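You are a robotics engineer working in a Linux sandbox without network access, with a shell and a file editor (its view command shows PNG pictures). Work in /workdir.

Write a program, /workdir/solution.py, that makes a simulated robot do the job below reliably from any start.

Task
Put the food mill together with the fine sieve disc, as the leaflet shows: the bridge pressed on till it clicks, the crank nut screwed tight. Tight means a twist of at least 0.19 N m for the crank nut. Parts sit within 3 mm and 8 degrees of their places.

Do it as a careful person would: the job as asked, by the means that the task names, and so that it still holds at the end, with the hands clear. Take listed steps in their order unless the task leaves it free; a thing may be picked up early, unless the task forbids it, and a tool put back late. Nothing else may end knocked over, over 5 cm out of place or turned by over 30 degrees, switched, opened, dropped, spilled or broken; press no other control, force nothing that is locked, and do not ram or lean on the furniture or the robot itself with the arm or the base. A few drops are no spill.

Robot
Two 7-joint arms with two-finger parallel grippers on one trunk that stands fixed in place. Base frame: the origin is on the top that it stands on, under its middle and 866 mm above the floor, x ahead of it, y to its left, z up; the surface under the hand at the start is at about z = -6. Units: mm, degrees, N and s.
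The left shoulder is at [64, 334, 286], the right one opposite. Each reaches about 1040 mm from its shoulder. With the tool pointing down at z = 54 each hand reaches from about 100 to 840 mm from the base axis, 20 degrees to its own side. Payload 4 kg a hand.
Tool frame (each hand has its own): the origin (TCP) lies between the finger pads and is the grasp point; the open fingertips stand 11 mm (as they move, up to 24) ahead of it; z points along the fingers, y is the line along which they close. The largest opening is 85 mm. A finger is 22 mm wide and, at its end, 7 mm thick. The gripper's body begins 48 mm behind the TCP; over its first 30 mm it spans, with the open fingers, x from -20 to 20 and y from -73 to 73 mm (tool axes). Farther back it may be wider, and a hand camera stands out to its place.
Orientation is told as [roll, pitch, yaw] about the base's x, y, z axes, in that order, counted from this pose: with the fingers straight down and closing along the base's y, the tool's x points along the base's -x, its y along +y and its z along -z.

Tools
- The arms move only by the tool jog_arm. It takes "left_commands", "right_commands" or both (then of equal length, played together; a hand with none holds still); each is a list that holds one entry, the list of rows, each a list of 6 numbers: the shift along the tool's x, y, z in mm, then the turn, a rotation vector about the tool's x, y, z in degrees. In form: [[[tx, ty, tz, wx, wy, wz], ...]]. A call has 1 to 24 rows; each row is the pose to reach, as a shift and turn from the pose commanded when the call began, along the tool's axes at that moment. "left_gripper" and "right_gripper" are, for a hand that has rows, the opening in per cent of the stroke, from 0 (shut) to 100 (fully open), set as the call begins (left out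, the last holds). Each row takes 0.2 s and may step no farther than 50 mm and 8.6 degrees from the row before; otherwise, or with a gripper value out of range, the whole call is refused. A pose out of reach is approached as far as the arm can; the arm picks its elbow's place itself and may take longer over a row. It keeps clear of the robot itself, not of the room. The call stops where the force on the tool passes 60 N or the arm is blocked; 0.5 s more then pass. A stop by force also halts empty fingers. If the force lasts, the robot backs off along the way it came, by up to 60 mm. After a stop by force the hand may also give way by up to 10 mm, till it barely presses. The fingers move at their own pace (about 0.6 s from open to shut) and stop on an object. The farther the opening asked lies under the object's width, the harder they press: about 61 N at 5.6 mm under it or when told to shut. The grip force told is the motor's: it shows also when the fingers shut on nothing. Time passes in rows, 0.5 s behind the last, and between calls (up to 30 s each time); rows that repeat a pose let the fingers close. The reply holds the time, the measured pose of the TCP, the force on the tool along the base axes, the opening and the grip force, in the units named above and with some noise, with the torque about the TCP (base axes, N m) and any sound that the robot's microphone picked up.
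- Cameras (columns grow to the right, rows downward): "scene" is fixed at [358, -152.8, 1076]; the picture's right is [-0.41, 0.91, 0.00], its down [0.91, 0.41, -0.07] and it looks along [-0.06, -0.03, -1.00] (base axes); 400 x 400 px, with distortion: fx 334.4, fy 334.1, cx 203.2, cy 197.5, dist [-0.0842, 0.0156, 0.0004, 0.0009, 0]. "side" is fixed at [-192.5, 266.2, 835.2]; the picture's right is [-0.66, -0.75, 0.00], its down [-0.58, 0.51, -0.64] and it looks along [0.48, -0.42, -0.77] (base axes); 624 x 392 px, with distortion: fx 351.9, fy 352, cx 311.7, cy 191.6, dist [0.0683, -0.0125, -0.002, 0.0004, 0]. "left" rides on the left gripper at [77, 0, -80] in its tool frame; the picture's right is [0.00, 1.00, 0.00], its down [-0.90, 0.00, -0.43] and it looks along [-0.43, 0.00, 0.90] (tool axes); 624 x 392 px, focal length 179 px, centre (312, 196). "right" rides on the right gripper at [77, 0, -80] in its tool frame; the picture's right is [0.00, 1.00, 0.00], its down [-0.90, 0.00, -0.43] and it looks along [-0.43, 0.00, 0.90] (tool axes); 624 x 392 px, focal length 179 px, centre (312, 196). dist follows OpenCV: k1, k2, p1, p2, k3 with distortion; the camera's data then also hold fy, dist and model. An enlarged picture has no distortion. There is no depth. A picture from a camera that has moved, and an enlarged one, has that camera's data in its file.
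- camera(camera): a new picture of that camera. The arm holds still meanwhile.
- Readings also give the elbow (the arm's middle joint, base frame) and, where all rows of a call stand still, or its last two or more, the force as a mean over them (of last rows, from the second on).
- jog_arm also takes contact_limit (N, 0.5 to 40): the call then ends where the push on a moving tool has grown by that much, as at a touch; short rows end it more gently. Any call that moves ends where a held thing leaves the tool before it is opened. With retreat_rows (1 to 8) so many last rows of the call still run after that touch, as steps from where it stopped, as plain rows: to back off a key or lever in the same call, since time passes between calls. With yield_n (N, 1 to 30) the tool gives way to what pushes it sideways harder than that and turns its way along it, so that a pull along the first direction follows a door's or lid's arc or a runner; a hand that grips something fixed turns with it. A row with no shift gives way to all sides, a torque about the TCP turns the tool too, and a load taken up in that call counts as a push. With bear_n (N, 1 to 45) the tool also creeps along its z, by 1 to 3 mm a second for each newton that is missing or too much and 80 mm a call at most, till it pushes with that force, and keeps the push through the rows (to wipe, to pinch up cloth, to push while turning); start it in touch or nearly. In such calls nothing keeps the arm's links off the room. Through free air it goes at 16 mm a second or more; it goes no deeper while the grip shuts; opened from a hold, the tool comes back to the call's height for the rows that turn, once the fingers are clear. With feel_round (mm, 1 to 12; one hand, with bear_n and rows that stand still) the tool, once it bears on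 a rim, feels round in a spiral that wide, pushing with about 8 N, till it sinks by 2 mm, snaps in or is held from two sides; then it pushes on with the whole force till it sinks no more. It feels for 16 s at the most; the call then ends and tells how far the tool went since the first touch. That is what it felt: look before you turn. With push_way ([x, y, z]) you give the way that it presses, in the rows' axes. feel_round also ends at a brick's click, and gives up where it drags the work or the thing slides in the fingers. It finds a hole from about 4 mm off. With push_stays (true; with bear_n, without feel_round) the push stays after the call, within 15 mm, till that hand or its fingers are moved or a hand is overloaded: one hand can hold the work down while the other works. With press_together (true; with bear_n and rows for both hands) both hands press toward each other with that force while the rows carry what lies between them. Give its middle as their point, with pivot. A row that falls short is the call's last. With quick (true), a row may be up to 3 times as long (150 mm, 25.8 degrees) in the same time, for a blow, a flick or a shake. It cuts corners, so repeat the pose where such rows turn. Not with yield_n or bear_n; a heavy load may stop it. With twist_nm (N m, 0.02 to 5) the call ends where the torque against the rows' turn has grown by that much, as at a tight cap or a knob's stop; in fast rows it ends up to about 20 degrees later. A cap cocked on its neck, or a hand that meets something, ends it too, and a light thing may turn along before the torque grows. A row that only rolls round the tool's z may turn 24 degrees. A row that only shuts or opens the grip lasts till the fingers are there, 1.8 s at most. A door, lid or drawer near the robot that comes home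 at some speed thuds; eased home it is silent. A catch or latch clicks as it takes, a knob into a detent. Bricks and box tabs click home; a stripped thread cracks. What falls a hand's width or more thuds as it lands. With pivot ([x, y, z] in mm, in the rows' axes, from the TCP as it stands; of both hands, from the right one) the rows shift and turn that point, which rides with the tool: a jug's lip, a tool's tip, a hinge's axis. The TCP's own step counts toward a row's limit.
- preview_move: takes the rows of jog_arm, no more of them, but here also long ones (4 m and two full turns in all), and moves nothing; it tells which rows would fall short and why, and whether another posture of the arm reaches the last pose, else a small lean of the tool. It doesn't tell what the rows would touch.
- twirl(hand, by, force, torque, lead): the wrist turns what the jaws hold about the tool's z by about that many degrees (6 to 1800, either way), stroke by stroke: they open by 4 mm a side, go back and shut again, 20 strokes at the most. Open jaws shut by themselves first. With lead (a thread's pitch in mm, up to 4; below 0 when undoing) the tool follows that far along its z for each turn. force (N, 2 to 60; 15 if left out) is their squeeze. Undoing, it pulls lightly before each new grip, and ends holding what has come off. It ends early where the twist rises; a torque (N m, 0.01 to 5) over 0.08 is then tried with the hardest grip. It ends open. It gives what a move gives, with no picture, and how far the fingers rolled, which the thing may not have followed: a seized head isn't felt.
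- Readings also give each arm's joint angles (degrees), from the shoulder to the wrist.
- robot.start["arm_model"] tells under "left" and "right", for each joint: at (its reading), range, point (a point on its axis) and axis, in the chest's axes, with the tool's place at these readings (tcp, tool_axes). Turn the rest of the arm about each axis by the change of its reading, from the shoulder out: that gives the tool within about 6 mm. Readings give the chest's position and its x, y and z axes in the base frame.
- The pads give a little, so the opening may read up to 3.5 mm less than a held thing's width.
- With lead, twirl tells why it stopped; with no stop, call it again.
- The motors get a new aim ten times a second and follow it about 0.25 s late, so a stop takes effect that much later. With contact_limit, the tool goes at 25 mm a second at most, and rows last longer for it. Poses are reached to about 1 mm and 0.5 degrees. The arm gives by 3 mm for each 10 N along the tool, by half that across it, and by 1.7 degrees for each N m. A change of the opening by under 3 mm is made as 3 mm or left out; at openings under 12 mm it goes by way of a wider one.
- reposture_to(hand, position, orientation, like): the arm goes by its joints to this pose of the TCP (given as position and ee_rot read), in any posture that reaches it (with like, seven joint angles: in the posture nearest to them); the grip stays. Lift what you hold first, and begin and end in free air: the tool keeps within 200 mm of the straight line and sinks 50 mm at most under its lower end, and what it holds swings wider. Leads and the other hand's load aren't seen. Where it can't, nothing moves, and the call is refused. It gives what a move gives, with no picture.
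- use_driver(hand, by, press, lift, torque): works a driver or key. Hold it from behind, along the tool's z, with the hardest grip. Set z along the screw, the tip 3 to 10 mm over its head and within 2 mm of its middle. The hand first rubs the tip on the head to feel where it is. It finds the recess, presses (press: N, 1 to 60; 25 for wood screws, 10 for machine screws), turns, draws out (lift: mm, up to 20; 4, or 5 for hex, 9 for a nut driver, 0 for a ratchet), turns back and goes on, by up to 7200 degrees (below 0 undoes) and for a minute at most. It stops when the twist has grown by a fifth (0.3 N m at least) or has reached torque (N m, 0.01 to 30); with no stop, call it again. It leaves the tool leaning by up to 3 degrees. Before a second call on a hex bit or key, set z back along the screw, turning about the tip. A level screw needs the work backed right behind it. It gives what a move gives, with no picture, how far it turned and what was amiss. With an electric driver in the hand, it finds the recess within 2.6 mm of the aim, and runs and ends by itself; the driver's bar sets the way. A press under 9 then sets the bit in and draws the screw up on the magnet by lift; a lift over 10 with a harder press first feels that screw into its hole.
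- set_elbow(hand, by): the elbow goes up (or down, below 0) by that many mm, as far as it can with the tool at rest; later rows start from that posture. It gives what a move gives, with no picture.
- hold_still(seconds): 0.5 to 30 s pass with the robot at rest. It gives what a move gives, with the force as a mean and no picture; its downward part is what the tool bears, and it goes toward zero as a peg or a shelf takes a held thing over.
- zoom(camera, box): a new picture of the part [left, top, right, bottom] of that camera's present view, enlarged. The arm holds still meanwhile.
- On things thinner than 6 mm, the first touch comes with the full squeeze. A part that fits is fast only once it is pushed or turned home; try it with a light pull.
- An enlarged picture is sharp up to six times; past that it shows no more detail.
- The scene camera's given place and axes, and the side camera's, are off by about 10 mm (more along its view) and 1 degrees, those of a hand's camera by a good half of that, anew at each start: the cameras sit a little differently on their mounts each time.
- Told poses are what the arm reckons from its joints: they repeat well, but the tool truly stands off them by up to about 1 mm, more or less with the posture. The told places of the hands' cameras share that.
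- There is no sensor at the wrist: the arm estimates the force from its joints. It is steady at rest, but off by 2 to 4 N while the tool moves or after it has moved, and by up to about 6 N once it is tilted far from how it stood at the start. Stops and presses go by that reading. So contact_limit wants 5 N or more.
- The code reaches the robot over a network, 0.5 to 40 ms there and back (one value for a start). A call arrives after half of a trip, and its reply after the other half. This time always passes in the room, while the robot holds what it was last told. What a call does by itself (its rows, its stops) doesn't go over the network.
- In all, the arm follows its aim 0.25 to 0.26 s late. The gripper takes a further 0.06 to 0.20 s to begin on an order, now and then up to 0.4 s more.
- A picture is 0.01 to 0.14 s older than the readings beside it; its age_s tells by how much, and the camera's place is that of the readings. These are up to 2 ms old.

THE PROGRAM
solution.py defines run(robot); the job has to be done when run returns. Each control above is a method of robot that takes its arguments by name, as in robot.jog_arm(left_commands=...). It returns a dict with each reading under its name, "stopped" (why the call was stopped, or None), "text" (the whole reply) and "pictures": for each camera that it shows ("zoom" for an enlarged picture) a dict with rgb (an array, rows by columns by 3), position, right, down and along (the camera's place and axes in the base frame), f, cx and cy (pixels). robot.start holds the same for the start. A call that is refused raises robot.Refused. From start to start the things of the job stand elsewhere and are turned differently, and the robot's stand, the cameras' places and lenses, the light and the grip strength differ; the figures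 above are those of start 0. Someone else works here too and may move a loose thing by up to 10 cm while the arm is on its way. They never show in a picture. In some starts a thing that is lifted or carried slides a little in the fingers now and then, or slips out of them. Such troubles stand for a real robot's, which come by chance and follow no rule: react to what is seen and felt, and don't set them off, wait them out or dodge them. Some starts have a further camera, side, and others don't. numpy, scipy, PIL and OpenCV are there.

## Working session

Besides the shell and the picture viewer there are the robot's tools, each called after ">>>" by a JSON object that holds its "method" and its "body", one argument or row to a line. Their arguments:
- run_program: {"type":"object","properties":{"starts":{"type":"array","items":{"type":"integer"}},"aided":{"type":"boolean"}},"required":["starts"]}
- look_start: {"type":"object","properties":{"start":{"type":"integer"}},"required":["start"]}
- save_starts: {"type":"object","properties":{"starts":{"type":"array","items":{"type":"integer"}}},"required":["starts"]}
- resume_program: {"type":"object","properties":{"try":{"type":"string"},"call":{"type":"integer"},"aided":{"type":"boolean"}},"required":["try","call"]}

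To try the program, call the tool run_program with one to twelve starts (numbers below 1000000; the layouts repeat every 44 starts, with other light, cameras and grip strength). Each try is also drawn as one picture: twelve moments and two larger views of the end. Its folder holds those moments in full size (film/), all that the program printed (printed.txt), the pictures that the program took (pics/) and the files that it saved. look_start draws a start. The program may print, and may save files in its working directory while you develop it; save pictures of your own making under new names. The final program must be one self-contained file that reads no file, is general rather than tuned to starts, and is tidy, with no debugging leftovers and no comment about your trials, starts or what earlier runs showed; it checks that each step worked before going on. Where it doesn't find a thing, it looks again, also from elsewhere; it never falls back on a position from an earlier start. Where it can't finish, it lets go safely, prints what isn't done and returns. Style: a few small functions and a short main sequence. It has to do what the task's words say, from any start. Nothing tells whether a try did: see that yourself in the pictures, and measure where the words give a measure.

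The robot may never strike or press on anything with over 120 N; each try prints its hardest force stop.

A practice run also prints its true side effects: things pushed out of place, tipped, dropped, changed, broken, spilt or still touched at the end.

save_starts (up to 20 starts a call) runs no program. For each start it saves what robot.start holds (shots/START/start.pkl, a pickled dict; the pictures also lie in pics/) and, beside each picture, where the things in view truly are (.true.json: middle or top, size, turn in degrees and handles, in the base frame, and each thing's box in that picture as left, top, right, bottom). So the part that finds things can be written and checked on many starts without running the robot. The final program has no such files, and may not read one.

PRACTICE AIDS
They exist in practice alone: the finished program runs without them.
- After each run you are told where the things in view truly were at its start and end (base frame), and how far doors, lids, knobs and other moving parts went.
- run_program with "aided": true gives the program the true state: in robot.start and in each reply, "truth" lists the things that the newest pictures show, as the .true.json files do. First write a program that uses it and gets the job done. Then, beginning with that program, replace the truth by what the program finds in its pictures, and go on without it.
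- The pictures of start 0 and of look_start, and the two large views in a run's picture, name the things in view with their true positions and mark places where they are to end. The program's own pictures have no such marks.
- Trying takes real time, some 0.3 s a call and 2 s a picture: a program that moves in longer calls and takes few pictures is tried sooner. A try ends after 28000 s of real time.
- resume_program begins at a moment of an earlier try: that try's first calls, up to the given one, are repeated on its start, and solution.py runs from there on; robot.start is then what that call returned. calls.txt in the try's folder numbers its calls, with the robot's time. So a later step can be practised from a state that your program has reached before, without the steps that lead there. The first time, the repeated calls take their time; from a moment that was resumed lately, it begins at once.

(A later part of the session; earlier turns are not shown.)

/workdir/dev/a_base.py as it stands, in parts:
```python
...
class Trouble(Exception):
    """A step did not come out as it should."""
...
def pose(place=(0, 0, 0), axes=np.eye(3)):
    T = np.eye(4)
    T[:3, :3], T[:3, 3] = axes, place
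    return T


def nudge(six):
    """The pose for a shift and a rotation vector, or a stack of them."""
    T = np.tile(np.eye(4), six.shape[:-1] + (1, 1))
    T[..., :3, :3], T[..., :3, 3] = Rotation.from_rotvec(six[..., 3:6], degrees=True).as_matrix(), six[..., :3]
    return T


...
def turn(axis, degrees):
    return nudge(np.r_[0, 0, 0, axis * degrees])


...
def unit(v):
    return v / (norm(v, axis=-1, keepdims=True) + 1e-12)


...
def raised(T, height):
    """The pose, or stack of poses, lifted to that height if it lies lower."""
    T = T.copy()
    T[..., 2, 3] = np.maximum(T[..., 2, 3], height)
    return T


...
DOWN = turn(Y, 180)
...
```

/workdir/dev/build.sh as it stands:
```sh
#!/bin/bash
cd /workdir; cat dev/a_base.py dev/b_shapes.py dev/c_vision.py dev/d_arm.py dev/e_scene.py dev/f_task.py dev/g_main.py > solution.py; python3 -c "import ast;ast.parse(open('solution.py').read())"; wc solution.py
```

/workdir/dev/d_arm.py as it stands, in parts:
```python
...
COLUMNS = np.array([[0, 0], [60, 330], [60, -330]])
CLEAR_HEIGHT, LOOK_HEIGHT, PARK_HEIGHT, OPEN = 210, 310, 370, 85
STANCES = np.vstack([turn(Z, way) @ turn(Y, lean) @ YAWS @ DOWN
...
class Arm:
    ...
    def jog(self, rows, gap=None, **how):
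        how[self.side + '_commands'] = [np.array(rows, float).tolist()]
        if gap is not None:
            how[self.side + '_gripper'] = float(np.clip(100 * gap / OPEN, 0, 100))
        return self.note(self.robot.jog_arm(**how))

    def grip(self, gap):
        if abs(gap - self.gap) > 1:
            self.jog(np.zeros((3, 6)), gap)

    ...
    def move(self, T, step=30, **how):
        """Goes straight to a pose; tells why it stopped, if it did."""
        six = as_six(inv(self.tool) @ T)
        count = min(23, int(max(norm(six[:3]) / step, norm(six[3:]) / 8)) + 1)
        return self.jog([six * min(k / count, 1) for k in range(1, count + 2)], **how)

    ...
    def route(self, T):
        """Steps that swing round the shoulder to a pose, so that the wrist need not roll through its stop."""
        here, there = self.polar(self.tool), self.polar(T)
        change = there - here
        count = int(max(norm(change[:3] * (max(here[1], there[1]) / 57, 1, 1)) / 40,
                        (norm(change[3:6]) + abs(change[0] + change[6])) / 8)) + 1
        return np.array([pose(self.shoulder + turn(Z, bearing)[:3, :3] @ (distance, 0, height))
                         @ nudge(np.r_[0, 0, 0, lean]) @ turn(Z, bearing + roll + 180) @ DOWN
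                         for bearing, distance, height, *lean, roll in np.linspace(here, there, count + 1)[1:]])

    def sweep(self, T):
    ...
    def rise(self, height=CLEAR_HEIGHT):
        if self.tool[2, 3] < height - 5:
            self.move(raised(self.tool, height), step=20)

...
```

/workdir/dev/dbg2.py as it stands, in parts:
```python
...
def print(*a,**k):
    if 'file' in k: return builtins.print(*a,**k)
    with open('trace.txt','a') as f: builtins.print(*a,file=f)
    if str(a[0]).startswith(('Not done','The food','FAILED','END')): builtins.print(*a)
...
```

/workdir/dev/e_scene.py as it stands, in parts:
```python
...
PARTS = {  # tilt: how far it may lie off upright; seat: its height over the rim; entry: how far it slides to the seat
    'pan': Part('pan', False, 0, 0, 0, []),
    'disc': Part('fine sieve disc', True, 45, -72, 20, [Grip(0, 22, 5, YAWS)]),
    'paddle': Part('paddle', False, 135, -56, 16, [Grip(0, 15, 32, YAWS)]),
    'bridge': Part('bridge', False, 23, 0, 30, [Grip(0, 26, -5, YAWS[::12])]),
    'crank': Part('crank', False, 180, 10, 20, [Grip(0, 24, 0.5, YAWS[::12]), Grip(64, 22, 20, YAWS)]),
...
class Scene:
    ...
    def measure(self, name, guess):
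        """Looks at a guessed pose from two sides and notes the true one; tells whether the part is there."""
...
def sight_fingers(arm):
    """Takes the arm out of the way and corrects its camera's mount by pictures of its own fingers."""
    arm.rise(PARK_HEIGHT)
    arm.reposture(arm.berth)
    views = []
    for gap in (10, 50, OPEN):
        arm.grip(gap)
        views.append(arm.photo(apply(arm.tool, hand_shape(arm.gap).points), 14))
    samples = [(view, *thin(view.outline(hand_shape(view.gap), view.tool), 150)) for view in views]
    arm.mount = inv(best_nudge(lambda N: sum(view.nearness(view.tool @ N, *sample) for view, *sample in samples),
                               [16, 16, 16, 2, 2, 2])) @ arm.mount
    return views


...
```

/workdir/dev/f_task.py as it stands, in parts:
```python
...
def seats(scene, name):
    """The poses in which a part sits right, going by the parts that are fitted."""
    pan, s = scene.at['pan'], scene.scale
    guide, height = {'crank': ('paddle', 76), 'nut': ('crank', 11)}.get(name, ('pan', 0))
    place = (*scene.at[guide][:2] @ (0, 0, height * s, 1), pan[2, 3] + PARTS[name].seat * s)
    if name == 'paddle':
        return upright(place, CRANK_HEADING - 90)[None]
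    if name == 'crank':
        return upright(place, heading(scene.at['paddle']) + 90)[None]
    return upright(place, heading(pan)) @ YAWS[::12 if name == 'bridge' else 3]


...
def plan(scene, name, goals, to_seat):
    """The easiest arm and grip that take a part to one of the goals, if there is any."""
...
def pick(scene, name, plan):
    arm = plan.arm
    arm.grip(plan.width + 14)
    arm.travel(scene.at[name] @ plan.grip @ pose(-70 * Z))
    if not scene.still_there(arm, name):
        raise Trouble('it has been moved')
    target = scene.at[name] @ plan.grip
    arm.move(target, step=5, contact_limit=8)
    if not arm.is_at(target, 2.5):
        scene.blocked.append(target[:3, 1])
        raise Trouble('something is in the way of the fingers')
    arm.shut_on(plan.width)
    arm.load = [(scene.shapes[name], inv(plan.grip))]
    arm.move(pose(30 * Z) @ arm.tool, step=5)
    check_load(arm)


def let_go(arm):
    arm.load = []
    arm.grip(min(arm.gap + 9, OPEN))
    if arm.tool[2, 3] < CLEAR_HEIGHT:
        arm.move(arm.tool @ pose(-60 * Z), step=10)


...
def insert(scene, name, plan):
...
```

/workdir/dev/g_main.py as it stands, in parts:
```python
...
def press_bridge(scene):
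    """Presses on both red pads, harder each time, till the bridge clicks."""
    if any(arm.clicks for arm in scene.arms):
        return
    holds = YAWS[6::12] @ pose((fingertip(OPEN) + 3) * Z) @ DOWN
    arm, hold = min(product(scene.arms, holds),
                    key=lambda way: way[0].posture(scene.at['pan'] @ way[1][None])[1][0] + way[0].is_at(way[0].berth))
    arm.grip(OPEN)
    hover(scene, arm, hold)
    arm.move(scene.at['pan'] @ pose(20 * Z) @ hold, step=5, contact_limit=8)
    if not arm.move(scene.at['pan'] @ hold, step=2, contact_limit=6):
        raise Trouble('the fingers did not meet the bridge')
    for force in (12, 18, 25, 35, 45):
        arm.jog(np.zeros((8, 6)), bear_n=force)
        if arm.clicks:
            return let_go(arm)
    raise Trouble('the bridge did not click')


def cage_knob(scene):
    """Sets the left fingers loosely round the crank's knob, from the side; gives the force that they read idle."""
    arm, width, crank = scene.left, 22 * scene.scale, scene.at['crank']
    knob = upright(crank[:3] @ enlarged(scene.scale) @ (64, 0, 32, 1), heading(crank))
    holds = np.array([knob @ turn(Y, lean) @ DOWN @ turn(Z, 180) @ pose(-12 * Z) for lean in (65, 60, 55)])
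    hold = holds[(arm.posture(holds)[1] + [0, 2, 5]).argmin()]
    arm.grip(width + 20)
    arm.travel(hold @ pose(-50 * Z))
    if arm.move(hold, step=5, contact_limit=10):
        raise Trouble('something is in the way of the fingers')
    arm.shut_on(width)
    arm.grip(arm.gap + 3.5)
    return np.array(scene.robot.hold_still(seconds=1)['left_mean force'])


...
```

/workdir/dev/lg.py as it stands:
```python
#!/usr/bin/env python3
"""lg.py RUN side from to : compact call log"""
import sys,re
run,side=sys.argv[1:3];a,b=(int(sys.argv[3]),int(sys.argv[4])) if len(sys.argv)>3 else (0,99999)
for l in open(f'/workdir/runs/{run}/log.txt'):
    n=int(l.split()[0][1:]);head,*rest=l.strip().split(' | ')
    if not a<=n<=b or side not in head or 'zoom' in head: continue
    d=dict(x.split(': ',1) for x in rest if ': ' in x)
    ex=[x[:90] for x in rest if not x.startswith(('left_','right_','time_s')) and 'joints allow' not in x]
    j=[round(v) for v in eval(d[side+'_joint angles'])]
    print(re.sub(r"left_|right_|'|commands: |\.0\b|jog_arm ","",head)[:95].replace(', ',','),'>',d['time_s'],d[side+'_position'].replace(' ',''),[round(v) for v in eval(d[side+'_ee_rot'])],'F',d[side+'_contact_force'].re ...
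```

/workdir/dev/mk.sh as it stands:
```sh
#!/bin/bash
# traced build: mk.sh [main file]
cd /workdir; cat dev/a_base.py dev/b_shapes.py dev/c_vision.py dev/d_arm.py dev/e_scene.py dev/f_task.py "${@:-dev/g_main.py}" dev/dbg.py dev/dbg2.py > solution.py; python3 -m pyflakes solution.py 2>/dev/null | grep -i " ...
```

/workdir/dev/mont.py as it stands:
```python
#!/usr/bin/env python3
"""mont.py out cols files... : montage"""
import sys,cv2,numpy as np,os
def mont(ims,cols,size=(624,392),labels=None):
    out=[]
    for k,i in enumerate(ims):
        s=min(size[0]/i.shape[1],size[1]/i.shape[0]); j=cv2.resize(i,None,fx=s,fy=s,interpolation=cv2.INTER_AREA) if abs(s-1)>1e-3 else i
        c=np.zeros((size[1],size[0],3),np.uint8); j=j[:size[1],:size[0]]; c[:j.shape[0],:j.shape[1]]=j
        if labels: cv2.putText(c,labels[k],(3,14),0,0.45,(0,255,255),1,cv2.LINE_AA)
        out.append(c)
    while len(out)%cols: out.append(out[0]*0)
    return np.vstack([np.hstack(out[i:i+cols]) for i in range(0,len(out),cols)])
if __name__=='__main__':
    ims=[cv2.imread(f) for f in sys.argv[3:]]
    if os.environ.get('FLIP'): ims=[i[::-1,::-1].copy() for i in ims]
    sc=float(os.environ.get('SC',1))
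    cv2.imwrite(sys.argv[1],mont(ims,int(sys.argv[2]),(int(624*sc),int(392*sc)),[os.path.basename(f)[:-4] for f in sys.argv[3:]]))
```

View /workdir/tmp/m.png

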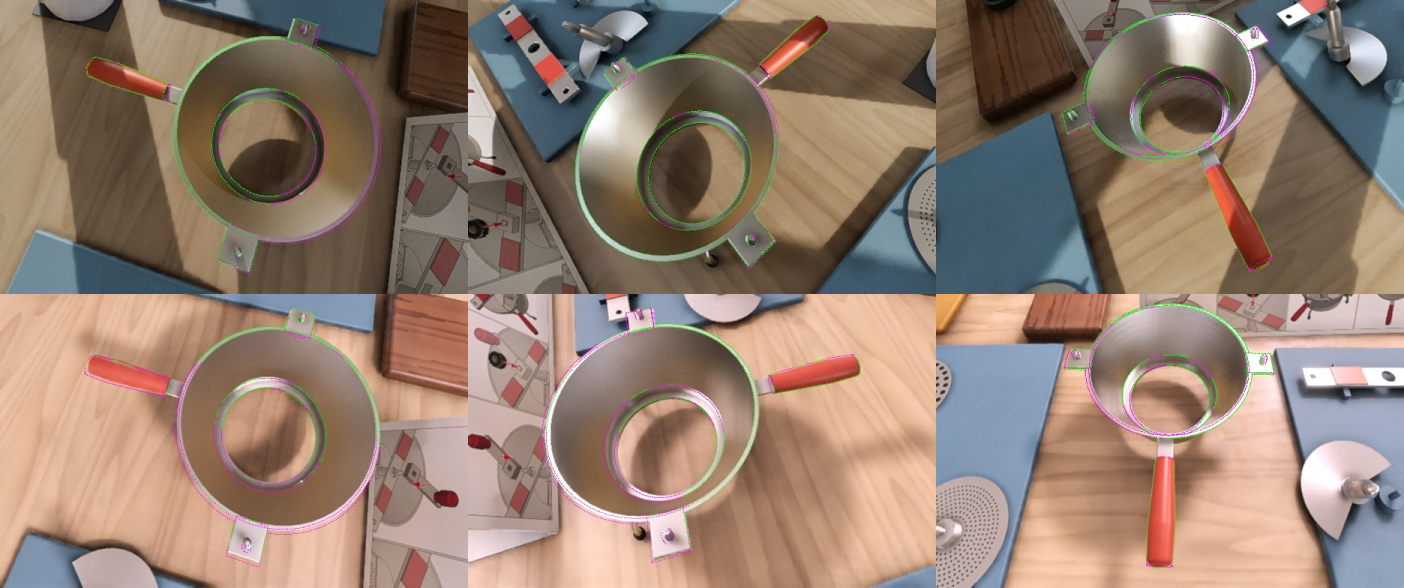

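```bash
cd /workdir; python3 dev/lg.py 025_start44 right 200 230 | cut -c1-230;  python3 dev/lg.py 025_start44 right 292 304 | cut -c1-250; grep "check_load nut\|still_there pan" runs/025_start44/printed.txt | tail -6; python3 dev/mont.py tmp/m.png 3 runs/025_start44/ov*check_load_nut*
```

```text
#202 {contact_limit: 6,commands: (4,[-0.8,-0.5,8.2,-1.8,-0.1,-0])} > 371.8 [388.8,-64.0,141.2] [2, 1, -81] F [-0.6,1.4,-0.6] w 24.8
#203 {contact_limit: 6,commands: (2,[0.2,-0,0.6,0,-0.4,-0])} > 372.8 [389.0,-63.8,140.7] [1, 0, -81] F [-0.3,0.9,-0.7] w 24.8
#204 {contact_limit: 6,commands: (7,[0,-0.7,18,-0.1,0.1,-0])} > 374.7 [388.6,-64.1,122.2] [1, 0, -81] F [0.2,0.0,-0.5] w 24.8
#205 {contact_limit: 6,commands: (2,[0.3,0.2,-0.5,-0.2,0.1,-0])} > 375.6 [388.7,-63.9,123.4] [2, 0, -81] F [0.2,-0.3,-1.1] w 24.8
#206 {contact_limit: 6,commands: (2,[0.1,0,0.7,0.3,0.3,-0])} > 376.5 [388.9,-63.0,121.9] [2, 0, -81] F [-0.2,-0.6,-2.4] w 24.8
#207 {contact_limit: 6,commands: (12,[-0.9,-0.7,16.2,0,-0.3,-0])} > 379.2 [389.0,-64.1,111.0] [1, 0, -81] F [-0.6,-0.2,2.5] w 24.8 stopped in row 11 (right hand): the force on the tool changed by as much as was asked; the
#208 {commands: (3,[0,0,0,0,0,0]),gripper: 39.764705882352935} > 380.5 [388.9,-64.0,111.1] [2, 0, -81] F [0.0,-0.1,-0.6] w 34.0
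#209 {commands: (8,[0,0,-60,0,-0,-0])} > 382.6 [387.2,-64.4,170.8] [2, 0, -81] F [-0.3,0.3,-0.9] w 34.0
#210 {commands: (3,[0.3,1.2,-39.2,0,-0,-0])} > 383.8 [387.1,-64.8,210.2] [2, 0, -81] F [-0.4,-0.1,-0.6] w 34.0
#211 {commands: (3,[1.5,5.3,-99.7,1.8,-0.5,8.7])} > 384.9 [389.5,-63.2,309.9] [0, 0, -90] F [-0.3,-0.2,-1.6] w 34.0
#212 {commands: (2,[-0.5,-0.4,-0.1,-0.3,0.3,0.3])} > 385.8 [389.7,-63.2,309.9] [0, 0, -90] F [-1.0,-0.6,-0.8] w 34.0
#213 {commands: (3,[0,0,0,0,0,0]),gripper: 100} > 387.5 [389.7,-63.3,309.7] [0, 0, -90] F [-1.1,-0.6,-0.9] w 85.1
#215 {commands: (21,[-61,-0.1,-0.4,18,4.3,149.8])} > 392.3 [389.4,-124.9,310.1] [-6, -12, 120] F [0.3,0.2,0.5] w 85.1
#216 {commands: (2,[4.1,2.6,-1.1,0.7,-1,13.9])} > 393.2 [388.9,-129.6,310.1] [-4, -14, 106] F [-1.0,0.7,-0.5] w 85.1
#217 {commands: (2,[0.4,-0.1,0,-0.1,-0.2,0.1])} > 394.2 [388.6,-129.4,310.4] [-4, -14, 106] F [-1.1,0.7,-0.5] w 85.1
#219 {commands: (13,[-36.7,-10.5,113.9,-13.5,8.8,-83.1])} > 398.5 [389.4,-62.7,209.8] [0, 0, -171] F [-0.8,0.2,0.9] w 85.1
#220 {commands: (2,[-0.2,0.7,-0.2,-0.4,0.2,0.1])} > 399.4 [389.8,-63.8,210.0] [0, 0, -171] F [-0.5,0.4,0.1] w 85.1
#222 {contact_limit: 8,commands: (19,[-0.4,-0.9,86.1,0.2,0.1,-0.4])} > 404.1 [389.0,-63.1,123.8] [0, 0, -171] F [-0.6,-0.5,-1.1] w 85.1
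#223 {contact_limit: 6,commands: (11,[0.2,0.2,19.9,-0,-0.2,-0])} > 406.6 [389.3,-62.9,110.3] [0, 0, -171] F [-1.7,-1.8,0.5] w 85.1 stopped in row 10 (right hand): the force on the tool changed by as much as was asked; the
#224 {bear_n: 12,commands: (8,[0,0,0,0,0,0])} > 408.7 [389.5,-62.5,109.9] [0, 0, -171] F [-3.7,-2.5,12.0] w 85.5
#225 {bear_n: 18,commands: (8,[0,0,0,0,0,0])} > 410.8 [389.7,-62.1,109.8] [0, 0, -171] F [-5.0,-3.3,18.1] w 85.5
#226 {bear_n: 25,commands: (8,[0,0,0,0,0,0])} > 412.9 [389.7,-62.0,109.6] [0, 0, -171] F [-6.9,-5.2,26.5] w 85.5
#227 {bear_n: 35,commands: (8,[0,0,0,0,0,0])} > 415.1 [389.8,-61.8,109.4] [0, 0, -171] F [-8.7,-6.6,35.0] w 85.5
#228 {bear_n: 45,commands: (8,[0,0,0,0,0,0])} > 417.2 [389.5,-62.2,108.2] [0, 0, -171] F [-10.7,-8.3,45.2] w 86.1 heard: snap
#229 {commands: (3,[0,0,0,0,0,0]),gripper: 100} > 418.3 [389.5,-62.2,108.2] [0, 0, -171] F [-10.6,-8.2,45.1] w 86.1
#230 {commands: (7,[0,0,-60,-0,-0,-0])} > 420.2 [389.1,-63.6,146.2] [0, 0, -171] F [-1.2,-0.7,-1.7] w 85.1
#292 {commands: (2,[-0.5,0.7,1.3,-0.2,-0.1,-0.1])} > 547.2 [395.3,-63.4,210.3] [-1, -11, 177] F [-0.8,-0.3,0.3] w 26.4
#295 {contact_limit: 10,commands: (7,[9.7,0.6,50.3,-0.8,0,-2.5])} > 550.7 [395.7,-63.2,158.8] [0, -11, 179] F [-0.1,0.0,-0.3] w 26.4
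#298 {contact_limit: 6,commands: (4,[1,0,8.4,0.7,0.2,1.6])} > 552.8 [394.7,-63.3,151.1] [-1, -10, 178] F [0.2,0.4,-0.2] w 26.4
#299 {contact_limit: 6,commands: (2,[0.5,-0.2,0.7,-0.1,-0.4,0.2])} > 553.7 [394.6,-63.5,150.0] [-1, -11, 178] F [-0.5,0.9,-0.5] w 26.4
#300 {contact_limit: 6,commands: (2,[0.4,-0.4,-0.4,-0.1,0.1,0.1])} > 554.6 [396.0,-62.4,150.0] [0, -11, 177] F [-0.6,0.7,-0.1] w 26.4
#301 {contact_limit: 6,commands: (8,[1,0.9,9.5,0.3,0.2,-0.3])} > 556.5 [395.7,-62.9,146.2] [-1, -11, 178] F [-0.3,0.3,0.9] w 26.4 stopped in row 7 (right hand): the force on the tool changed by as much as was asked; the 
#302 {bear_n: 8,feel_round: 3,push_way: [0.18909544298989142,0.013710284632262686,0.9818629 > 573.6 [392.2,-63.8,142.8] [0, -11, 178] F [2.2,2.0,6.9] w 26.1 the right tool went since the first touch: [-3.8, -0.9, -3.2]
#303 {commands: (3,[0,0,0,0,0,0]),gripper: 41.294117647058826} > 575.5 [392.3,-63.8,142.8] [0, -11, 178] F [-0.3,-0.3,-0.6] w 34.6
#304 {commands: (8,[-0,0,-60,0,-0,0])} > 577.6 [401.4,-65.9,197.1] [0, -11, 178] F [-0.9,0.2,-0.4] w 34.6
   fit [  477 #256] still_there pan 0.91 [389.3 -63.5  90. ] up[-0.1 -0. ] h-81.2 d [ 0.1 -0.  -0.1 -0.  -0.   0. ]
   fit [  540 #289] check_load nut 0.84 [ 259.9 -472.6   35.7] up[0.3 0.2] h-3.0 d [-1.8  0.3  1.1  0.2  4.2 -2.9]
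   fit [  547 #293] still_there pan 0.93 [389.4 -63.4  90. ] up[-0.1 -0. ] h-81.2 d [ 0.3 -0.3  0.4  0.1  0.  -0. ]
   fit [  547 #294] check_load nut 0.85 [390.5 -62.8 182.7] up[-0.1 -0.4] h6.2 d [ 0.1 -0.   0.   0.1  0.  -2.4]
   fit [  551 #296] check_load nut 0.82 [391.  -63.1 131.7] up[-0.   0.3] h10.5 d [ 0.1 -0.1  0.1 -0.1 -0.   1.7]
   fit [  551 #297] still_there pan 0.92 [389.3 -63.4  90.3] up[-0.2 -0. ] h-81.2 d [-0.1 -0.1  0.3  0.1  0.   0. ]
```

View /workdir/tmp/m.png

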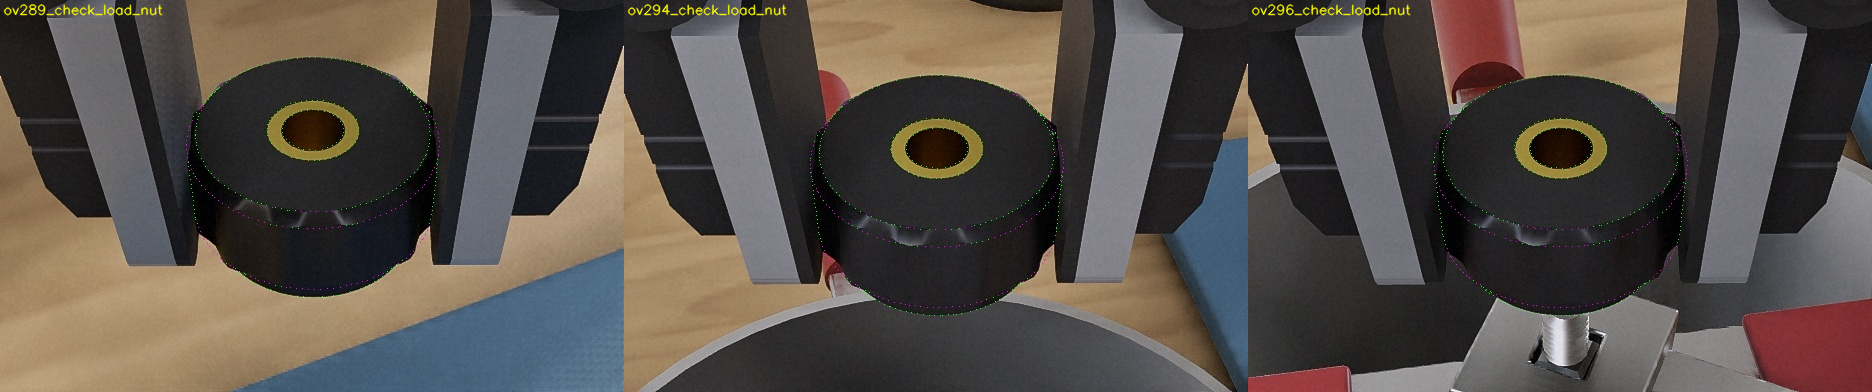

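```bash
cd /workdir; python3 - <<'E'
def sub(p,a,b):
    s=open(p).read(); assert s.count(a)==1,(p,a,s.count(a)); open(p,'w').write(s.replace(a,b))
sub('dev/e_scene.py','''    arm.rise(PARK_HEIGHT)
    arm.reposture''','''    drawn_in = arm.shoulder + 300 * unit((arm.tool[:3, 3] - arm.shoulder) * (1, 1, 0))
    arm.move(raised(pose(drawn_in, arm.tool[:3, :3]), PARK_HEIGHT))
    arm.reposture''')
sub('dev/d_arm.py','''        return np.array([pose(self.shoulder + turn(Z, bearing)[:3, :3] @ (distance, 0, height))
                         @ nudge(np.r_[0, 0, 0, lean]) @ turn(Z, bearing + roll + 180) @ DOWN
                         for bearing, distance, height, *lean, roll in np.linspace(here, there, count + 1)[1:]])
''','''        steps = np.array([pose(self.shoulder + turn(Z, bearing)[:3, :3] @ (distance, 0, height))
                          @ nudge(np.r_[0, 0, 0, lean]) @ turn(Z, bearing + roll + 180) @ DOWN
                          for bearing, distance, height, *lean, roll in np.linspace(here, there, count + 1)[1:]])
        steps[:, 0, 3] = steps[:, 0, 3].clip(max=max(self.tool[0, 3], T[0, 3], FREE_AHEAD))
        return steps
''')
sub('dev/d_arm.py','CLEAR_HEIGHT, LOOK_HEIGHT, PARK_HEIGHT, OPEN = 210, 310, 370, 85','CLEAR_HEIGHT, LOOK_HEIGHT, PARK_HEIGHT, FREE_AHEAD, OPEN = 210, 310, 370, 370, 85')
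sub('dev/f_task.py','''    guide, height = {'crank': ('paddle', 76), 'nut': ('crank', 11)}.get(name, ('pan', 0))
    place = (*scene.at[guide][:2] @ (0, 0, height * s, 1), pan[2, 3] + PARTS[name].seat * s)
''','''    axis = scene.at['paddle'] @ pose(76 * s * Z) if 'bridge' in scene.fitted else pan
    place = (*axis[:2, 3], pan[2, 3] + PARTS[name].seat * s)
''')
open('dev/ed.py','w').write('''def sub(p,a,b):
    p='/workdir/dev/'+p+'.py'; s=open(p).read(); assert s.count(a)==1,(p,a,s.count(a)); open(p,'w').write(s.replace(a,b))
def swap(p,a,b,new):
    """replace from the text a up to (not including) the text b"""
    p='/workdir/dev/'+p+'.py'; s=open(p).read(); i=s.index(a); j=s.index(b,i+1) if b else len(s); open(p,'w').write(s[:i]+new+s[j:])
''')
E
sed -n '222,229p' runs/025_start44/calls.txt | tr '\n' ';'
cat > solution.py <<'E'
def run(robot):
    def j(**k):
        r=robot.jog_arm(right_commands=[[[0]*6]*k.pop('n',8)],**k)
        print(k,r['right_position'],r['right_ee_rot'],r['right_contact_force'],r['right_ft_torque'],'SNAP' if 'heard' in r['text'] else '')
        return 'heard' in r['text']
    for f in (12,18,18,25,30,35,40,45):
        if j(bear_n=f,yield_n=2,n=12): break
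E
```

```text
222 404.1 s jog_arm;223 406.6 s jog_arm;224 408.7 s jog_arm;225 410.8 s jog_arm;226 412.9 s jog_arm;227 415.1 s jog_arm;228 417.2 s jog_arm;229 418.3 s jog_arm;
```

>>> {"method": "resume_program", "body": {
  "try": "025_start44",
  "call": 223
}}

```text
start 44: the program ran to its end; ended at 427 s after 7 calls; force stops 0; side effects: spinner was pushed out of place; citrus press was pushed out of place; fm bridge is still touched; picture: runs/026_start44/film.png
truly, at the start (base frame, mm): food mill pan middle [346.0, -70.0, 47.0], turned -81.0 degrees; fine sieve disc middle [168.0, 180.0, 21.0], turned -136.0 degrees; mill paddle middle [335.0, -268.0, 48.0], turned -51.0 degrees; mill crank middle [391.0, -414.0, 36.0], turned -80.0 degrees; mill bridge middle [470.0, -335.0, 20.0], turned -80.0 degrees; crank nut middle [261.0, -474.0, 13.0], turned 109.0 degrees; nutcracker lever middle [655.0, 117.0, 189.0], turned to -0.0 degrees (shut 0.0, open 62.0); food mill leaflet middle [619.0, -178.0, 126.0], turned -81.0 degrees; hazelnut cup middle [376.0, -571.0, 31.0], turned -111.0 degrees; nutcracker middle [626.0, 112.0, 28.0], turned -81.0 degrees; food mill right board middle [384.0, -351.0, 15.0], turned -80.0 degrees; citrus press lever middle [623.0, 365.0, 319.0], turned to -0.0 degrees (shut 0.0, open 65.0); oat cup middle [402.0, -729.0, 31.0], turned -111.0 degrees; muesli bowl middle [592.0, -663.0, 22.0], turned 99.0 degrees
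truly, at the end (base frame, mm): food mill pan middle [346.0, -70.0, 47.0], turned -81.0 degrees; fine sieve disc middle [389.0, -64.0, 36.0], turned -34.0 degrees; mill paddle middle [393.0, -53.0, 72.0], turned -21.0 degrees; mill crank middle [391.0, -414.0, 36.0], turned -80.0 degrees; mill bridge middle [389.0, -63.0, 94.0], turned -81.0 degrees; crank nut middle [261.0, -474.0, 13.0], turned 109.0 degrees; citrus press lever middle [531.0, 508.0, 319.0], turned to -0.0 degrees (shut 0.0, open 65.0); food mill leaflet middle [619.0, -178.0, 126.0], turned -81.0 degrees; food mill left board middle [277.0, 179.0, 0.0], turned -81.0 degrees; food mill right board middle [384.0, -351.0, 15.0], turned -80.0 degrees; nutcracker middle [626.0, 112.0, 28.0], turned -81.0 degrees; coarse sieve disc middle [327.0, 243.0, 21.0], turned -81.0 degrees; nutcracker lever middle [655.0, 117.0, 189.0], turned to -0.0 degrees (shut 0.0, open 62.0); raclette pan middle [284.0, 577.0, 5.0], turned 15.0 degrees; raclette pan middle [354.0, 621.0, 5.0], turned -11.0 degrees; raclette pan middle [194.0, 560.0, 5.0], turned 10.0 degrees
truly, parts that move: nutcracker lever turns from 0 (shut) to 62 (open) degrees: -0 at the start, -0 to -0 on the way, -0 at the end; citrus press lever turns from 0 (shut) to 65 (open) degrees: -0 at the start, -0 to -0 on the way, -0 at the end; spinner basket turns from 0 (shut) to 360 (open) degrees: 0.6 at the start, 0.6 to 0.6 on the way, 0.6 at the end; salad spinner crank turns from 0 (shut) to 360 (open) degrees: 0.2 at the start, 0.2 to 0.2 on the way, 0.2 at the end
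{'bear_n': 12, 'yield_n': 2} [389.5, -62.5, 109.9] [0.0, 0.4, -171.0] [-3.5, -2.3, 11.9] [0.38, -0.1, -0.06] 
{'bear_n': 18, 'yield_n': 2} [389.6, -62.0, 109.6] [0.0, 0.4, -171.0] [-2.3, -3.2, 19.1] [0.42, -0.08, -0.06] 
{'bear_n': 18, 'yield_n': 2} [389.6, -61.9, 109.6] [0.0, 0.4, -171.0] [-2.2, -3.1, 19.1] [0.42, -0.1, -0.08] 
{'bear_n': 25, 'yield_n': 2} [389.7, -61.9, 109.5] [0.0, 0.1, -171.0] [-3.9, -2.4, 25.3] [0.31, -0.14, -0.08] 
{'bear_n': 30, 'yield_n': 2} [389.7, -62.2, 109.4] [-0.1, 0.3, -171.0] [-3.0, -2.1, 30.3] [0.27, -0.11, -0.06] 
{'bear_n': 35, 'yield_n': 2} [389.7, -61.8, 109.3] [0.1, 0.0, -171.0] [-2.8, -2.5, 35.9] [0.36, -0.09, -0.04] 
{'bear_n': 40, 'yield_n': 2} [389.5, -62.3, 108.5] [0.1, 0.1, -171.0] [-1.7, -2.1, 41.1] [0.29, -0.04, -0.03] SNAP
```

```bash
cd /workdir; python3 - <<'E'
import sys; sys.path.insert(0,'dev')
from ed import *
swap('g_main','    for force in (12, 18','def cage_knob','''    for force in (15, 25, 35, 45):
        arm.jog(np.zeros((10, 6)), bear_n=force, yield_n=2)
        if arm.clicks:
            break
    else:
        arm.jog([(0, 0, 5, 0, 0, 0)] * 5)
    let_go(arm)
    if not arm.clicks:
        raise Trouble('the bridge did not click')


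''')
sub('f_task','''    arm = plan.arm
    arm.grip(plan.width + 14)''','''    arm = plan.arm
    arm.clicks = arm.other.clicks = 0
    arm.grip(plan.width + 14)''')
E
cat > dev/tr.sh <<'E'
#!/bin/bash
# short trace of runs
for r in "$@"; do echo "== $r"; grep "TROUBLE\|REPOST\|>>>\|lowered\|STEP.*False\|measure.*False\|stroke True\|plan.*\(False\|None\|left\)\|cpu\|Not done\|The food\|: " /workdir/runs/$r/trace.txt | grep -v "joints allow\|stroke False" | cut -c1-${W:-150}; done
E
bash dev/mk.sh
```

```text
(no output)
```

>>> {"method": "run_program", "body": {
  "starts": [44,48,51,57]
}}

```text
start 44: the program ran to its end; ended at 875 s after 497 calls; force stops 0; side effects: none; picture: runs/027_start44/film.png
truly, at the start (base frame, mm): food mill pan middle [346.0, -70.0, 47.0], turned -81.0 degrees; fine sieve disc middle [168.0, 180.0, 21.0], turned -136.0 degrees; mill paddle middle [335.0, -268.0, 48.0], turned -51.0 degrees; mill crank middle [391.0, -414.0, 36.0], turned -80.0 degrees; mill bridge middle [470.0, -335.0, 20.0], turned -80.0 degrees; crank nut middle [261.0, -474.0, 13.0], turned 109.0 degrees; nutcracker lever middle [655.0, 117.0, 189.0], turned to -0.0 degrees (shut 0.0, open 62.0); food mill leaflet middle [619.0, -178.0, 126.0], turned -81.0 degrees; hazelnut cup middle [376.0, -571.0, 31.0], turned -111.0 degrees; nutcracker middle [626.0, 112.0, 28.0], turned -81.0 degrees; food mill right board middle [384.0, -351.0, 15.0], turned -80.0 degrees; citrus press lever middle [623.0, 365.0, 319.0], turned to -0.0 degrees (shut 0.0, open 65.0); oat cup middle [402.0, -729.0, 31.0], turned -111.0 degrees; muesli bowl middle [592.0, -663.0, 22.0], turned 99.0 degrees
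truly, at the end (base frame, mm): food mill pan middle [346.0, -69.0, 47.0], turned -81.0 degrees; fine sieve disc middle [389.0, -62.0, 36.0], turned -168.0 degrees; mill paddle middle [401.0, -61.0, 72.0], turned -86.0 degrees; mill crank middle [421.0, -57.0, 121.0], turned 9.0 degrees; mill bridge middle [390.0, -62.0, 94.0], turned 99.0 degrees; crank nut middle [390.0, -62.0, 118.0], turned 28.0 degrees; hazelnut cup middle [376.0, -571.0, 31.0], turned -111.0 degrees; raclette pan middle [290.0, 576.0, 5.0], turned 9.0 degrees; raclette pan middle [387.0, 591.0, 5.0], turned 9.0 degrees; raclette pan middle [194.0, 560.0, 5.0], turned 9.0 degrees; juice glass middle [212.0, 359.0, 37.0], turned 99.0 degrees; citrus press lever middle [641.0, 344.0, 319.0], turned to -0.0 degrees (shut 0.0, open 65.0); oat cup middle [402.0, -729.0, 31.0], turned -111.0 degrees; spinner basket middle [580.0, 652.0, 76.0], turned to -0.0 degrees (shut 0.0, open 360.0); food mill right board middle [384.0, -351.0, 15.0], turned -80.0 degrees
truly, parts that move: nutcracker lever turns from 0 (shut) to 62 (open) degrees: -0 at the start, -0 to -0 on the way, -0 at the end; citrus press lever turns from 0 (shut) to 65 (open) degrees: -0 at the start, -0 to -0 on the way, -0 at the end; spinner basket turns from 0 (shut) to 360 (open) degrees: -0 at the start, -0 to -0 on the way, -0 at the end; salad spinner crank turns from 0 (shut) to 360 (open) degrees: -0 at the start, -0 to -0 on the way, -0 at the end; spinner lid turns from 0 (shut) to 100 (open) degrees: -0 at the start, -0 to -0 on the way, -0 at the end
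The food mill is put together.

start 48: the program ran to its end; ended at 1089 s after 562 calls; force stops 0; side effects: none; picture: runs/027_start48/film.png
truly, at the start (base frame, mm): food mill pan middle [279.0, 198.0, 54.0], turned -95.0 degrees; fine sieve disc middle [198.0, 395.0, 26.0], turned -114.0 degrees; mill paddle middle [300.0, -11.0, 52.0], turned 161.0 degrees; mill crank middle [269.0, -141.0, 39.0], turned -92.0 degrees; mill bridge middle [364.0, -81.0, 23.0], turned -92.0 degrees; crank nut middle [107.0, -181.0, 5.0], turned -177.0 degrees; nutcracker lever middle [635.0, 336.0, 210.0], turned to -0.0 degrees (shut 0.0, open 62.0); citrus press lever middle [652.0, 586.0, 339.0], turned to -0.0 degrees (shut 0.0, open 65.0); coarse sieve disc middle [357.0, 519.0, 26.0], turned -92.0 degrees; food mill leaflet middle [549.0, 49.0, 131.0], turned -93.0 degrees; food mill left board middle [297.0, 466.0, 4.0], turned -92.0 degrees; nutcracker middle [603.0, 338.0, 36.0], turned -92.0 degrees; food mill right board middle [276.0, -77.0, 18.0], turned -92.0 degrees; nut mill crank middle [662.0, -75.0, 95.0], turned to 0.0 degrees (shut 0.0, open 360.0); hazelnut cup middle [220.0, -282.0, 36.0], turned -122.0 degrees; citrus press middle [611.0, 587.0, 98.0], turned -92.0 degrees
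truly, at the end (base frame, mm): food mill pan middle [280.0, 198.0, 54.0], turned -95.0 degrees; fine sieve disc middle [324.0, 194.0, 42.0], turned 114.0 degrees; mill paddle middle [329.0, 205.0, 79.0], turned -21.0 degrees; mill crank middle [386.0, -110.0, 21.0], turned 173.0 degrees; mill bridge middle [325.0, 194.0, 101.0], turned 85.0 degrees; crank nut middle [107.0, -181.0, 5.0], turned -177.0 degrees; citrus press lever middle [652.0, 586.0, 339.0], turned to -0.0 degrees (shut 0.0, open 65.0); coarse sieve disc middle [357.0, 519.0, 26.0], turned -92.0 degrees; juice glass middle [245.0, 662.0, 41.0], turned 88.0 degrees; oat cup middle [214.0, -442.0, 36.0], turned -122.0 degrees; food mill left board middle [297.0, 466.0, 4.0], turned -92.0 degrees; muesli bowl middle [413.0, -416.0, 24.0], turned 88.0 degrees; nutcracker lever middle [635.0, 336.0, 210.0], turned to -0.0 degrees (shut 0.0, open 62.0); hazelnut cup middle [220.0, -282.0, 36.0], turned -122.0 degrees
truly, parts that move: nutcracker lever turns from 0 (shut) to 62 (open) degrees: -0 at the start, -0 to -0 on the way, -0 at the end; citrus press lever turns from 0 (shut) to 65 (open) degrees: -0 at the start, -0 to -0 on the way, -0 at the end; nut mill crank turns from 0 (shut) to 360 (open) degrees: 0 at the start, 0 to 0 on the way, 0 at the end; oat flaker crank turns from 0 (shut) to 360 (open) degrees: 0 at the start, 0 to 0 on the way, 0 at the end
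Not done: put on the crank; put on the crank nut; screw the crank nut tight; turn the crank away from the handle

start 51: the program ran to its end; ended at 280 s after 159 calls; force stops 0; side effects: none; picture: runs/027_start51/film.png
truly, at the start (base frame, mm): food mill pan middle [336.0, 118.0, 54.0], turned -88.0 degrees; fine sieve disc middle [251.0, 326.0, 26.0], turned -45.0 degrees; mill paddle middle [354.0, -121.0, 53.0], turned 172.0 degrees; mill crank middle [347.0, -212.0, 40.0], turned -92.0 degrees; mill bridge middle [438.0, -153.0, 24.0], turned -92.0 degrees; crank nut middle [213.0, -124.0, 17.0], turned -163.0 degrees; food mill leaflet middle [628.0, -58.0, 130.0], turned -96.0 degrees; food mill right board middle [353.0, -150.0, 18.0], turned -92.0 degrees; hazelnut cup middle [299.0, -355.0, 35.0], turned -122.0 degrees; muesli bowl middle [493.0, -487.0, 26.0], turned 88.0 degrees; nutcracker lever middle [709.0, 266.0, 208.0], turned to -0.0 degrees (shut 0.0, open 62.0); oat flaker crank middle [727.0, -524.0, 95.0], turned to 0.0 degrees (shut 0.0, open 360.0); oat cup middle [294.0, -515.0, 35.0], turned -122.0 degrees
truly, at the end (base frame, mm): food mill pan middle [336.0, 118.0, 54.0], turned -88.0 degrees; fine sieve disc middle [251.0, 326.0, 26.0], turned -45.0 degrees; mill paddle middle [354.0, -121.0, 53.0], turned 172.0 degrees; mill crank middle [347.0, -212.0, 40.0], turned -92.0 degrees; mill bridge middle [438.0, -153.0, 24.0], turned -92.0 degrees; crank nut middle [213.0, -124.0, 17.0], turned -163.0 degrees; juice glass middle [317.0, 589.0, 40.0], turned 88.0 degrees; oat cup middle [294.0, -515.0, 35.0], turned -122.0 degrees; hazelnut cup middle [299.0, -355.0, 35.0], turned -122.0 degrees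; coarse sieve disc middle [434.0, 447.0, 26.0], turned -92.0 degrees; muesli bowl middle [493.0, -487.0, 26.0], turned 88.0 degrees; food mill left board middle [371.0, 394.0, 4.0], turned -92.0 degrees; citrus press lever middle [727.0, 516.0, 348.0], turned to -0.0 degrees (shut 0.0, open 65.0)
truly, parts that move: nutcracker lever turns from 0 (shut) to 62 (open) degrees: -0 at the start, -0 to -0 on the way, -0 at the end; oat flaker crank turns from 0 (shut) to 360 (open) degrees: 0 at the start, 0 to 0 on the way, 0 at the end; citrus press lever turns from 0 (shut) to 65 (open) degrees: -0 at the start, -0 to -0 on the way, -0 at the end
Not done: put in the fine sieve disc; put in the paddle; put on the bridge; press the bridge till it clicks; put on the crank; put on the crank nut; screw the crank nut tight; turn the crank away from the handle

start 57: the program ran to its end; ended at 1427 s after 768 calls; force stops 0; side effects: none; picture: runs/027_start57/film.png
truly, at the start (base frame, mm): food mill pan middle [335.0, 159.0, 54.0], turned -92.0 degrees; fine sieve disc middle [239.0, 364.0, 26.0], turned 28.0 degrees; mill paddle middle [279.0, -12.0, 53.0], turned -64.0 degrees; mill crank middle [320.0, -172.0, 41.0], turned -90.0 degrees; mill bridge middle [409.0, -114.0, 25.0], turned -90.0 degrees; crank nut middle [243.0, -130.0, 18.0], turned 162.0 degrees; nutcracker lever middle [663.0, 314.0, 202.0], turned to -0.0 degrees (shut 0.0, open 62.0); food mill leaflet middle [592.0, -6.0, 131.0], turned -88.0 degrees; food mill right board middle [325.0, -114.0, 19.0], turned -90.0 degrees; food mill left board middle [333.0, 434.0, 4.0], turned -89.0 degrees; nutcracker middle [632.0, 314.0, 35.0], turned -90.0 degrees;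 coarse sieve disc middle [392.0, 487.0, 26.0], turned -89.0 degrees; hazelnut cup middle [277.0, -321.0, 36.0], turned -120.0 degrees; citrus press lever middle [670.0, 564.0, 332.0], turned to -0.0 degrees (shut 0.0, open 65.0)
truly, at the end (base frame, mm): food mill pan middle [334.0, 159.0, 54.0], turned -90.0 degrees; fine sieve disc middle [380.0, 159.0, 42.0], turned -151.0 degrees; mill paddle middle [386.0, 169.0, 79.0], turned -29.0 degrees; mill crank middle [393.0, 190.0, 130.0], turned 66.0 degrees; mill bridge middle [379.0, 159.0, 103.0], turned 90.0 degrees; crank nut middle [380.0, 160.0, 127.0], turned -93.0 degrees; food mill leaflet middle [592.0, -6.0, 131.0], turned -88.0 degrees; food mill right board middle [325.0, -114.0, 19.0], turned -90.0 degrees; nutcracker lever middle [663.0, 314.0, 202.0], turned to -0.0 degrees (shut 0.0, open 62.0); hazelnut cup middle [277.0, -321.0, 36.0], turned -120.0 degrees; food mill left board middle [333.0, 434.0, 4.0], turned -89.0 degrees; nutcracker middle [632.0, 314.0, 35.0], turned -90.0 degrees
truly, parts that move: nutcracker lever turns from 0 (shut) to 62 (open) degrees: -0 at the start, -0 to -0 on the way, -0 at the end; citrus press lever turns from 0 (shut) to 65 (open) degrees: -0 at the start, -0 to -0 on the way, -0 at the end; oat flaker crank turns from 0 (shut) to 360 (open) degrees: 0 at the start, 0 to 0 on the way, 0 at the end
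Not done: turn the crank away from the handle
```

```bash
cd /workdir; W=330 bash dev/tr.sh 027_start44; bash dev/tr.sh 027_start48 027_start51 | head -70; python3 dev/lg.py 027_start44 left 0 3 J | cut -c1-200
```

```text
== 027_start44
[  202 #106] lowered 0.0 off [-0.  -0.2  0.   0.  -0.2 -0.2] F [-2.3 -0.1 -0.3]
[  274 #144] lowered -0.2 off [-0.1  0.3 -0.3  0.2 -0.  -0. ] F [-0.5 -0.1  5.6]
[  352 #183] lowered 0.9 off [ 0.3 -0.1  0.9  1.  -0.1 -0.2] F [-0.2 -0.4  1.1]
   >>> [  387 #203] jog_arm 45 heard: snap
[  459 #235] lowered 0.1 off [-0.  -0.1  0.1 -0.2 -0.1  0.1] F [-0.1  0.1 -0.2]
[  527 #272] lowered -0.2 off [-0.1 -0.3 -0.2 -0.2  0.  -0. ] F [-1.   0.9  3.5]
[  769 #420] stroke True 66 129:0.185 123:0.182 117:0.202 111:0.208 105:0.242 99:0.228 93:0.252 87:0.267 81:0.287 89 [391.1 -63.  138.8] [-0.4 -0.6  0.7]
[  780 #429] stroke True 90 129:0.167 123:0.259 117:0.246 111:0.282 119 [391.2 -62.5 138.7] [ 1.2 -0.7  0.5]
[  791 #441] stroke True 132 129:0.212 123:0.238 117:0.246 111:0.274 105:0.290 99:0.302 93:0.310 101 [390.1 -62.2 138.5] [-2.  -0.6 -0.3]
[  800 #450] stroke True 156 129:0.185 124:0.199 118:0.323 112:0.359 119 [390.8 -62.4 139.3] [-0.2 -0.3  0.2]
[  811 #460] stroke True 186 129:0.250 124:0.250 117:0.115 112:0.350 106:0.407 113 [390.2 -62.1 138.8] [ 0.   0.2 -1.2]
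The food mill is put together.
cpu 101
== 027_start48
[  258 #130] plan disc True ('left', array([-9.5,  0. , 31.2]), 'lean 30/30', '[324.4 194.9  26.6] up[0. 0.] h129.8')
[  265 #134] TROUBLE it has been moved ['<module>', 'run', 'run', 'attempt', 'put_on', 'pick']
put in the fine sieve disc: it has been moved
[  281 #145] measure disc False [np.int64(162), np.int64(187)]
[  294 #154] plan disc True ('left', array([ 1.3,  4.7, 30.9]), 'lean 15/15', '[324.4 194.9  26.6] up[0. 0.] h-140.2')
[  331 #175] lowered -0.1 off [ 0.7  0.  -0.2  0.1  0.  -0.2] F [-0.2 -0.2  1.7]
[  369 #191] plan paddle True ('left', array([ 0. ,  0. , 55.7]), 'lean 21/0', '[324.3 195.1  42.1] up[0. 0.] h-22.0')
[  408 #215] lowered -0.1 off [-0.1  0.1 -0.1 -0.   0.   0.3] F [ 1.  -0.5  1.2]
[  442 #231] plan bridge True ('left', array([-0. ,  0. , 18.8]), 'lean 4/0', '[324.4 194.7  97.3] up[0. 0.] h-95.2')
[  482 #253] lowered 0.1 off [ 0.   0.5  0.1  0.4  0.1 -0.3] F [-0.4  1.2  0.2]
   >>> [  511 #271] jog_arm 35 heard: snap
[  539 #279] plan crank True ('left', array([ 0. , -0. , 24.4]), 'lean 1/0', '[324.2 194.5 107.4] up[0. 0.] h68.3')
   >>> [  556 #288] jog_arm  stopped in row 8 (left hand): the held thing left the tool; the commanded pose is now the measured one
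[  557 #288] TROUBLE it slipped out of the fingers ['attempt', 'put_on', 'pick', 'move', 'jog', '_n', 'note']
put on the crank: it slipped out of the fingers
[  572 #298] plan crank True ('left', array([ 0. , -0. , 24.4]), 'lean 0/0', '[324.2 194.5 107.4] up[0. 0.] h68.3')
   >>> [  586 #306] jog_arm  stopped in row 7 (left hand): the held thing left the tool; the commanded pose is now the measured one
[  588 #306] TROUBLE it slipped out of the fingers ['attempt', 'put_on', 'pick', 'move', 'jog', '_n', 'note']
put on the crank: it slipped out of the fingers
[  602 #316] plan crank True ('left', array([ 0. , -0. , 24.4]), 'lean 1/0', '[324.2 194.5 107.4] up[0. 0.] h68.3')
   >>> [  622 #327] jog_arm  heard: thud
   >>> [  622 #327] jog_arm  stopped in row 9 (left hand): the held thing left the tool; the commanded pose is now the measured one
[  624 #327] TROUBLE it slipped out of the fingers ['put_on', 'insert', 'hover', 'travel', 'sweep', 'jog', '_n', 'note']
put on the crank: it slipped out of the fingers
[  635 #335] measure crank False
[  650 #344] measure crank False
[  742 #384] measure crank False
[  751 #390] measure crank False
[  760 #396] measure crank False
[  772 #403] measure crank False
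[  772 #403] TROUBLE the crank is nowhere to be seen ['_run_code', '<module>', 'run', 'run', 'attempt', 'put_on', 'find']
put on the crank: the crank is nowhere to be seen
[  781 #409] measure crank False
[  795 #418] measure crank False
[  804 #424] measure crank False
[  901 #467] measure crank False
[  909 #473] measure crank False
[  918 #479] measure crank False
[  928 #485] measure crank False
[  928 #485] TROUBLE the crank is nowhere to be seen ['_run_code', '<module>', 'run', 'run', 'attempt', 'put_on', 'find']
put on the crank: the crank is nowhere to be seen
[  939 #492] measure crank False
[  956 #501] measure crank False
[ 1051 #542] measure crank False
[ 1063 #548] measure crank False
[ 1072 #554] measure crank False
[ 1082 #560] measure crank False
[ 1082 #560] TROUBLE the crank is nowhere to be seen ['_run_code', '<module>', 'run', 'run', 'attempt', 'put_on', 'find']
put on the crank: the crank is nowhere to be seen
[ 1082 #560] STEP put on the crank False
Not done: put on the crank; put on the crank nut; screw the crank nut tight; turn the crank away from the handle
cpu 224
== 027_start51
[  152 #80] plan disc True ('left', array([-2.5,  4.2, 31. ]), 'lean 14/15', '[383.2 118.8  23.3] up[0. 0.] h-43.4')
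[  158 #84] TROUBLE it has been moved ['<module>', 'run', 'run', 'attempt', 'put_on', 'pick']
put in the fine sieve disc: it has been moved
[  173 #94] plan disc True ('left', array([-2.5,  4.2, 31. ]), 'lean 15/15', '[383.2 118.8  23.3] up[0. 0.] h-133.4')
[  181 #98] TROUBLE it has been moved ['<module>', 'run', 'run', 'attempt', 'put_on', 'pick']
put in the fine sieve disc: it has been moved
[  196 #108] plan disc True ('left', array([-2.5,  4.2, 31. ]), 'lean 15/15', '[383.2 118.8  23.3] up[0. 0.] h-43.4')
[  203 #112] TROUBLE it has been moved ['<module>', 'run', 'run', 'attempt', 'put_on', 'pick']
put in the fine sieve disc: it has been moved
[  218 #122] plan disc True ('left', array([-2.5,  4.2, 31. ]), 'lean 15/15', '[383.2 118.8  23.3] up[0. 0.] h136.6')
[  225 #126] TROUBLE it has been moved ['<module>', 'run', 'run', 'attempt', 'put_on', 'pick']
put in the fine sieve disc: it has been moved
[  241 #136] plan disc True ('left', array([-2.5,  4.2, 31. ]), 'lean 15/15', '[383.2 118.8  23.3] up[0. 0.] h-43.4')
[  248 #140] TROUBLE it has been moved ['<module>', 'run', 'run', 'attempt', 'put_on', 'pick']
put in the fine sieve disc: it has been moved
[  263 #150] plan disc True ('left', array([-2.5,  4.2, 31. ]), 'lean 15/15', '[383.2 118.8  23.3] up[0. 0.] h-133.4')
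#1 {commands: (12,[246.1,194.5,-52.7,-0,0,-0])} > 3.1 [294.9,143.6,370.0] [0, 0, 0] F [0.2,0.8,-0.7] w 85.1 [31, -2, -7, 97, 0, 85, 142]
#2 reposture_to {hand: left,position: [300,540,370],orientation: [0,-1.2722218725854067e-1 > 8.9 [299.8,539.6,369.8] [0, 0, 180] F [-0.1,0.0,0.8] w 85.1 [-11, 0, 31, 95, 0, 85, 42]
#3 {commands: (3,[0,0,0,0,0,0]),gripper: 11.764705882352942} > 10.8 [299.9,539.5,369.8] [0, 0, 180] F [-0.3,0.2,0.8] w 9.6 [-11, 0, 31, 95, 0, 85, 42]
```

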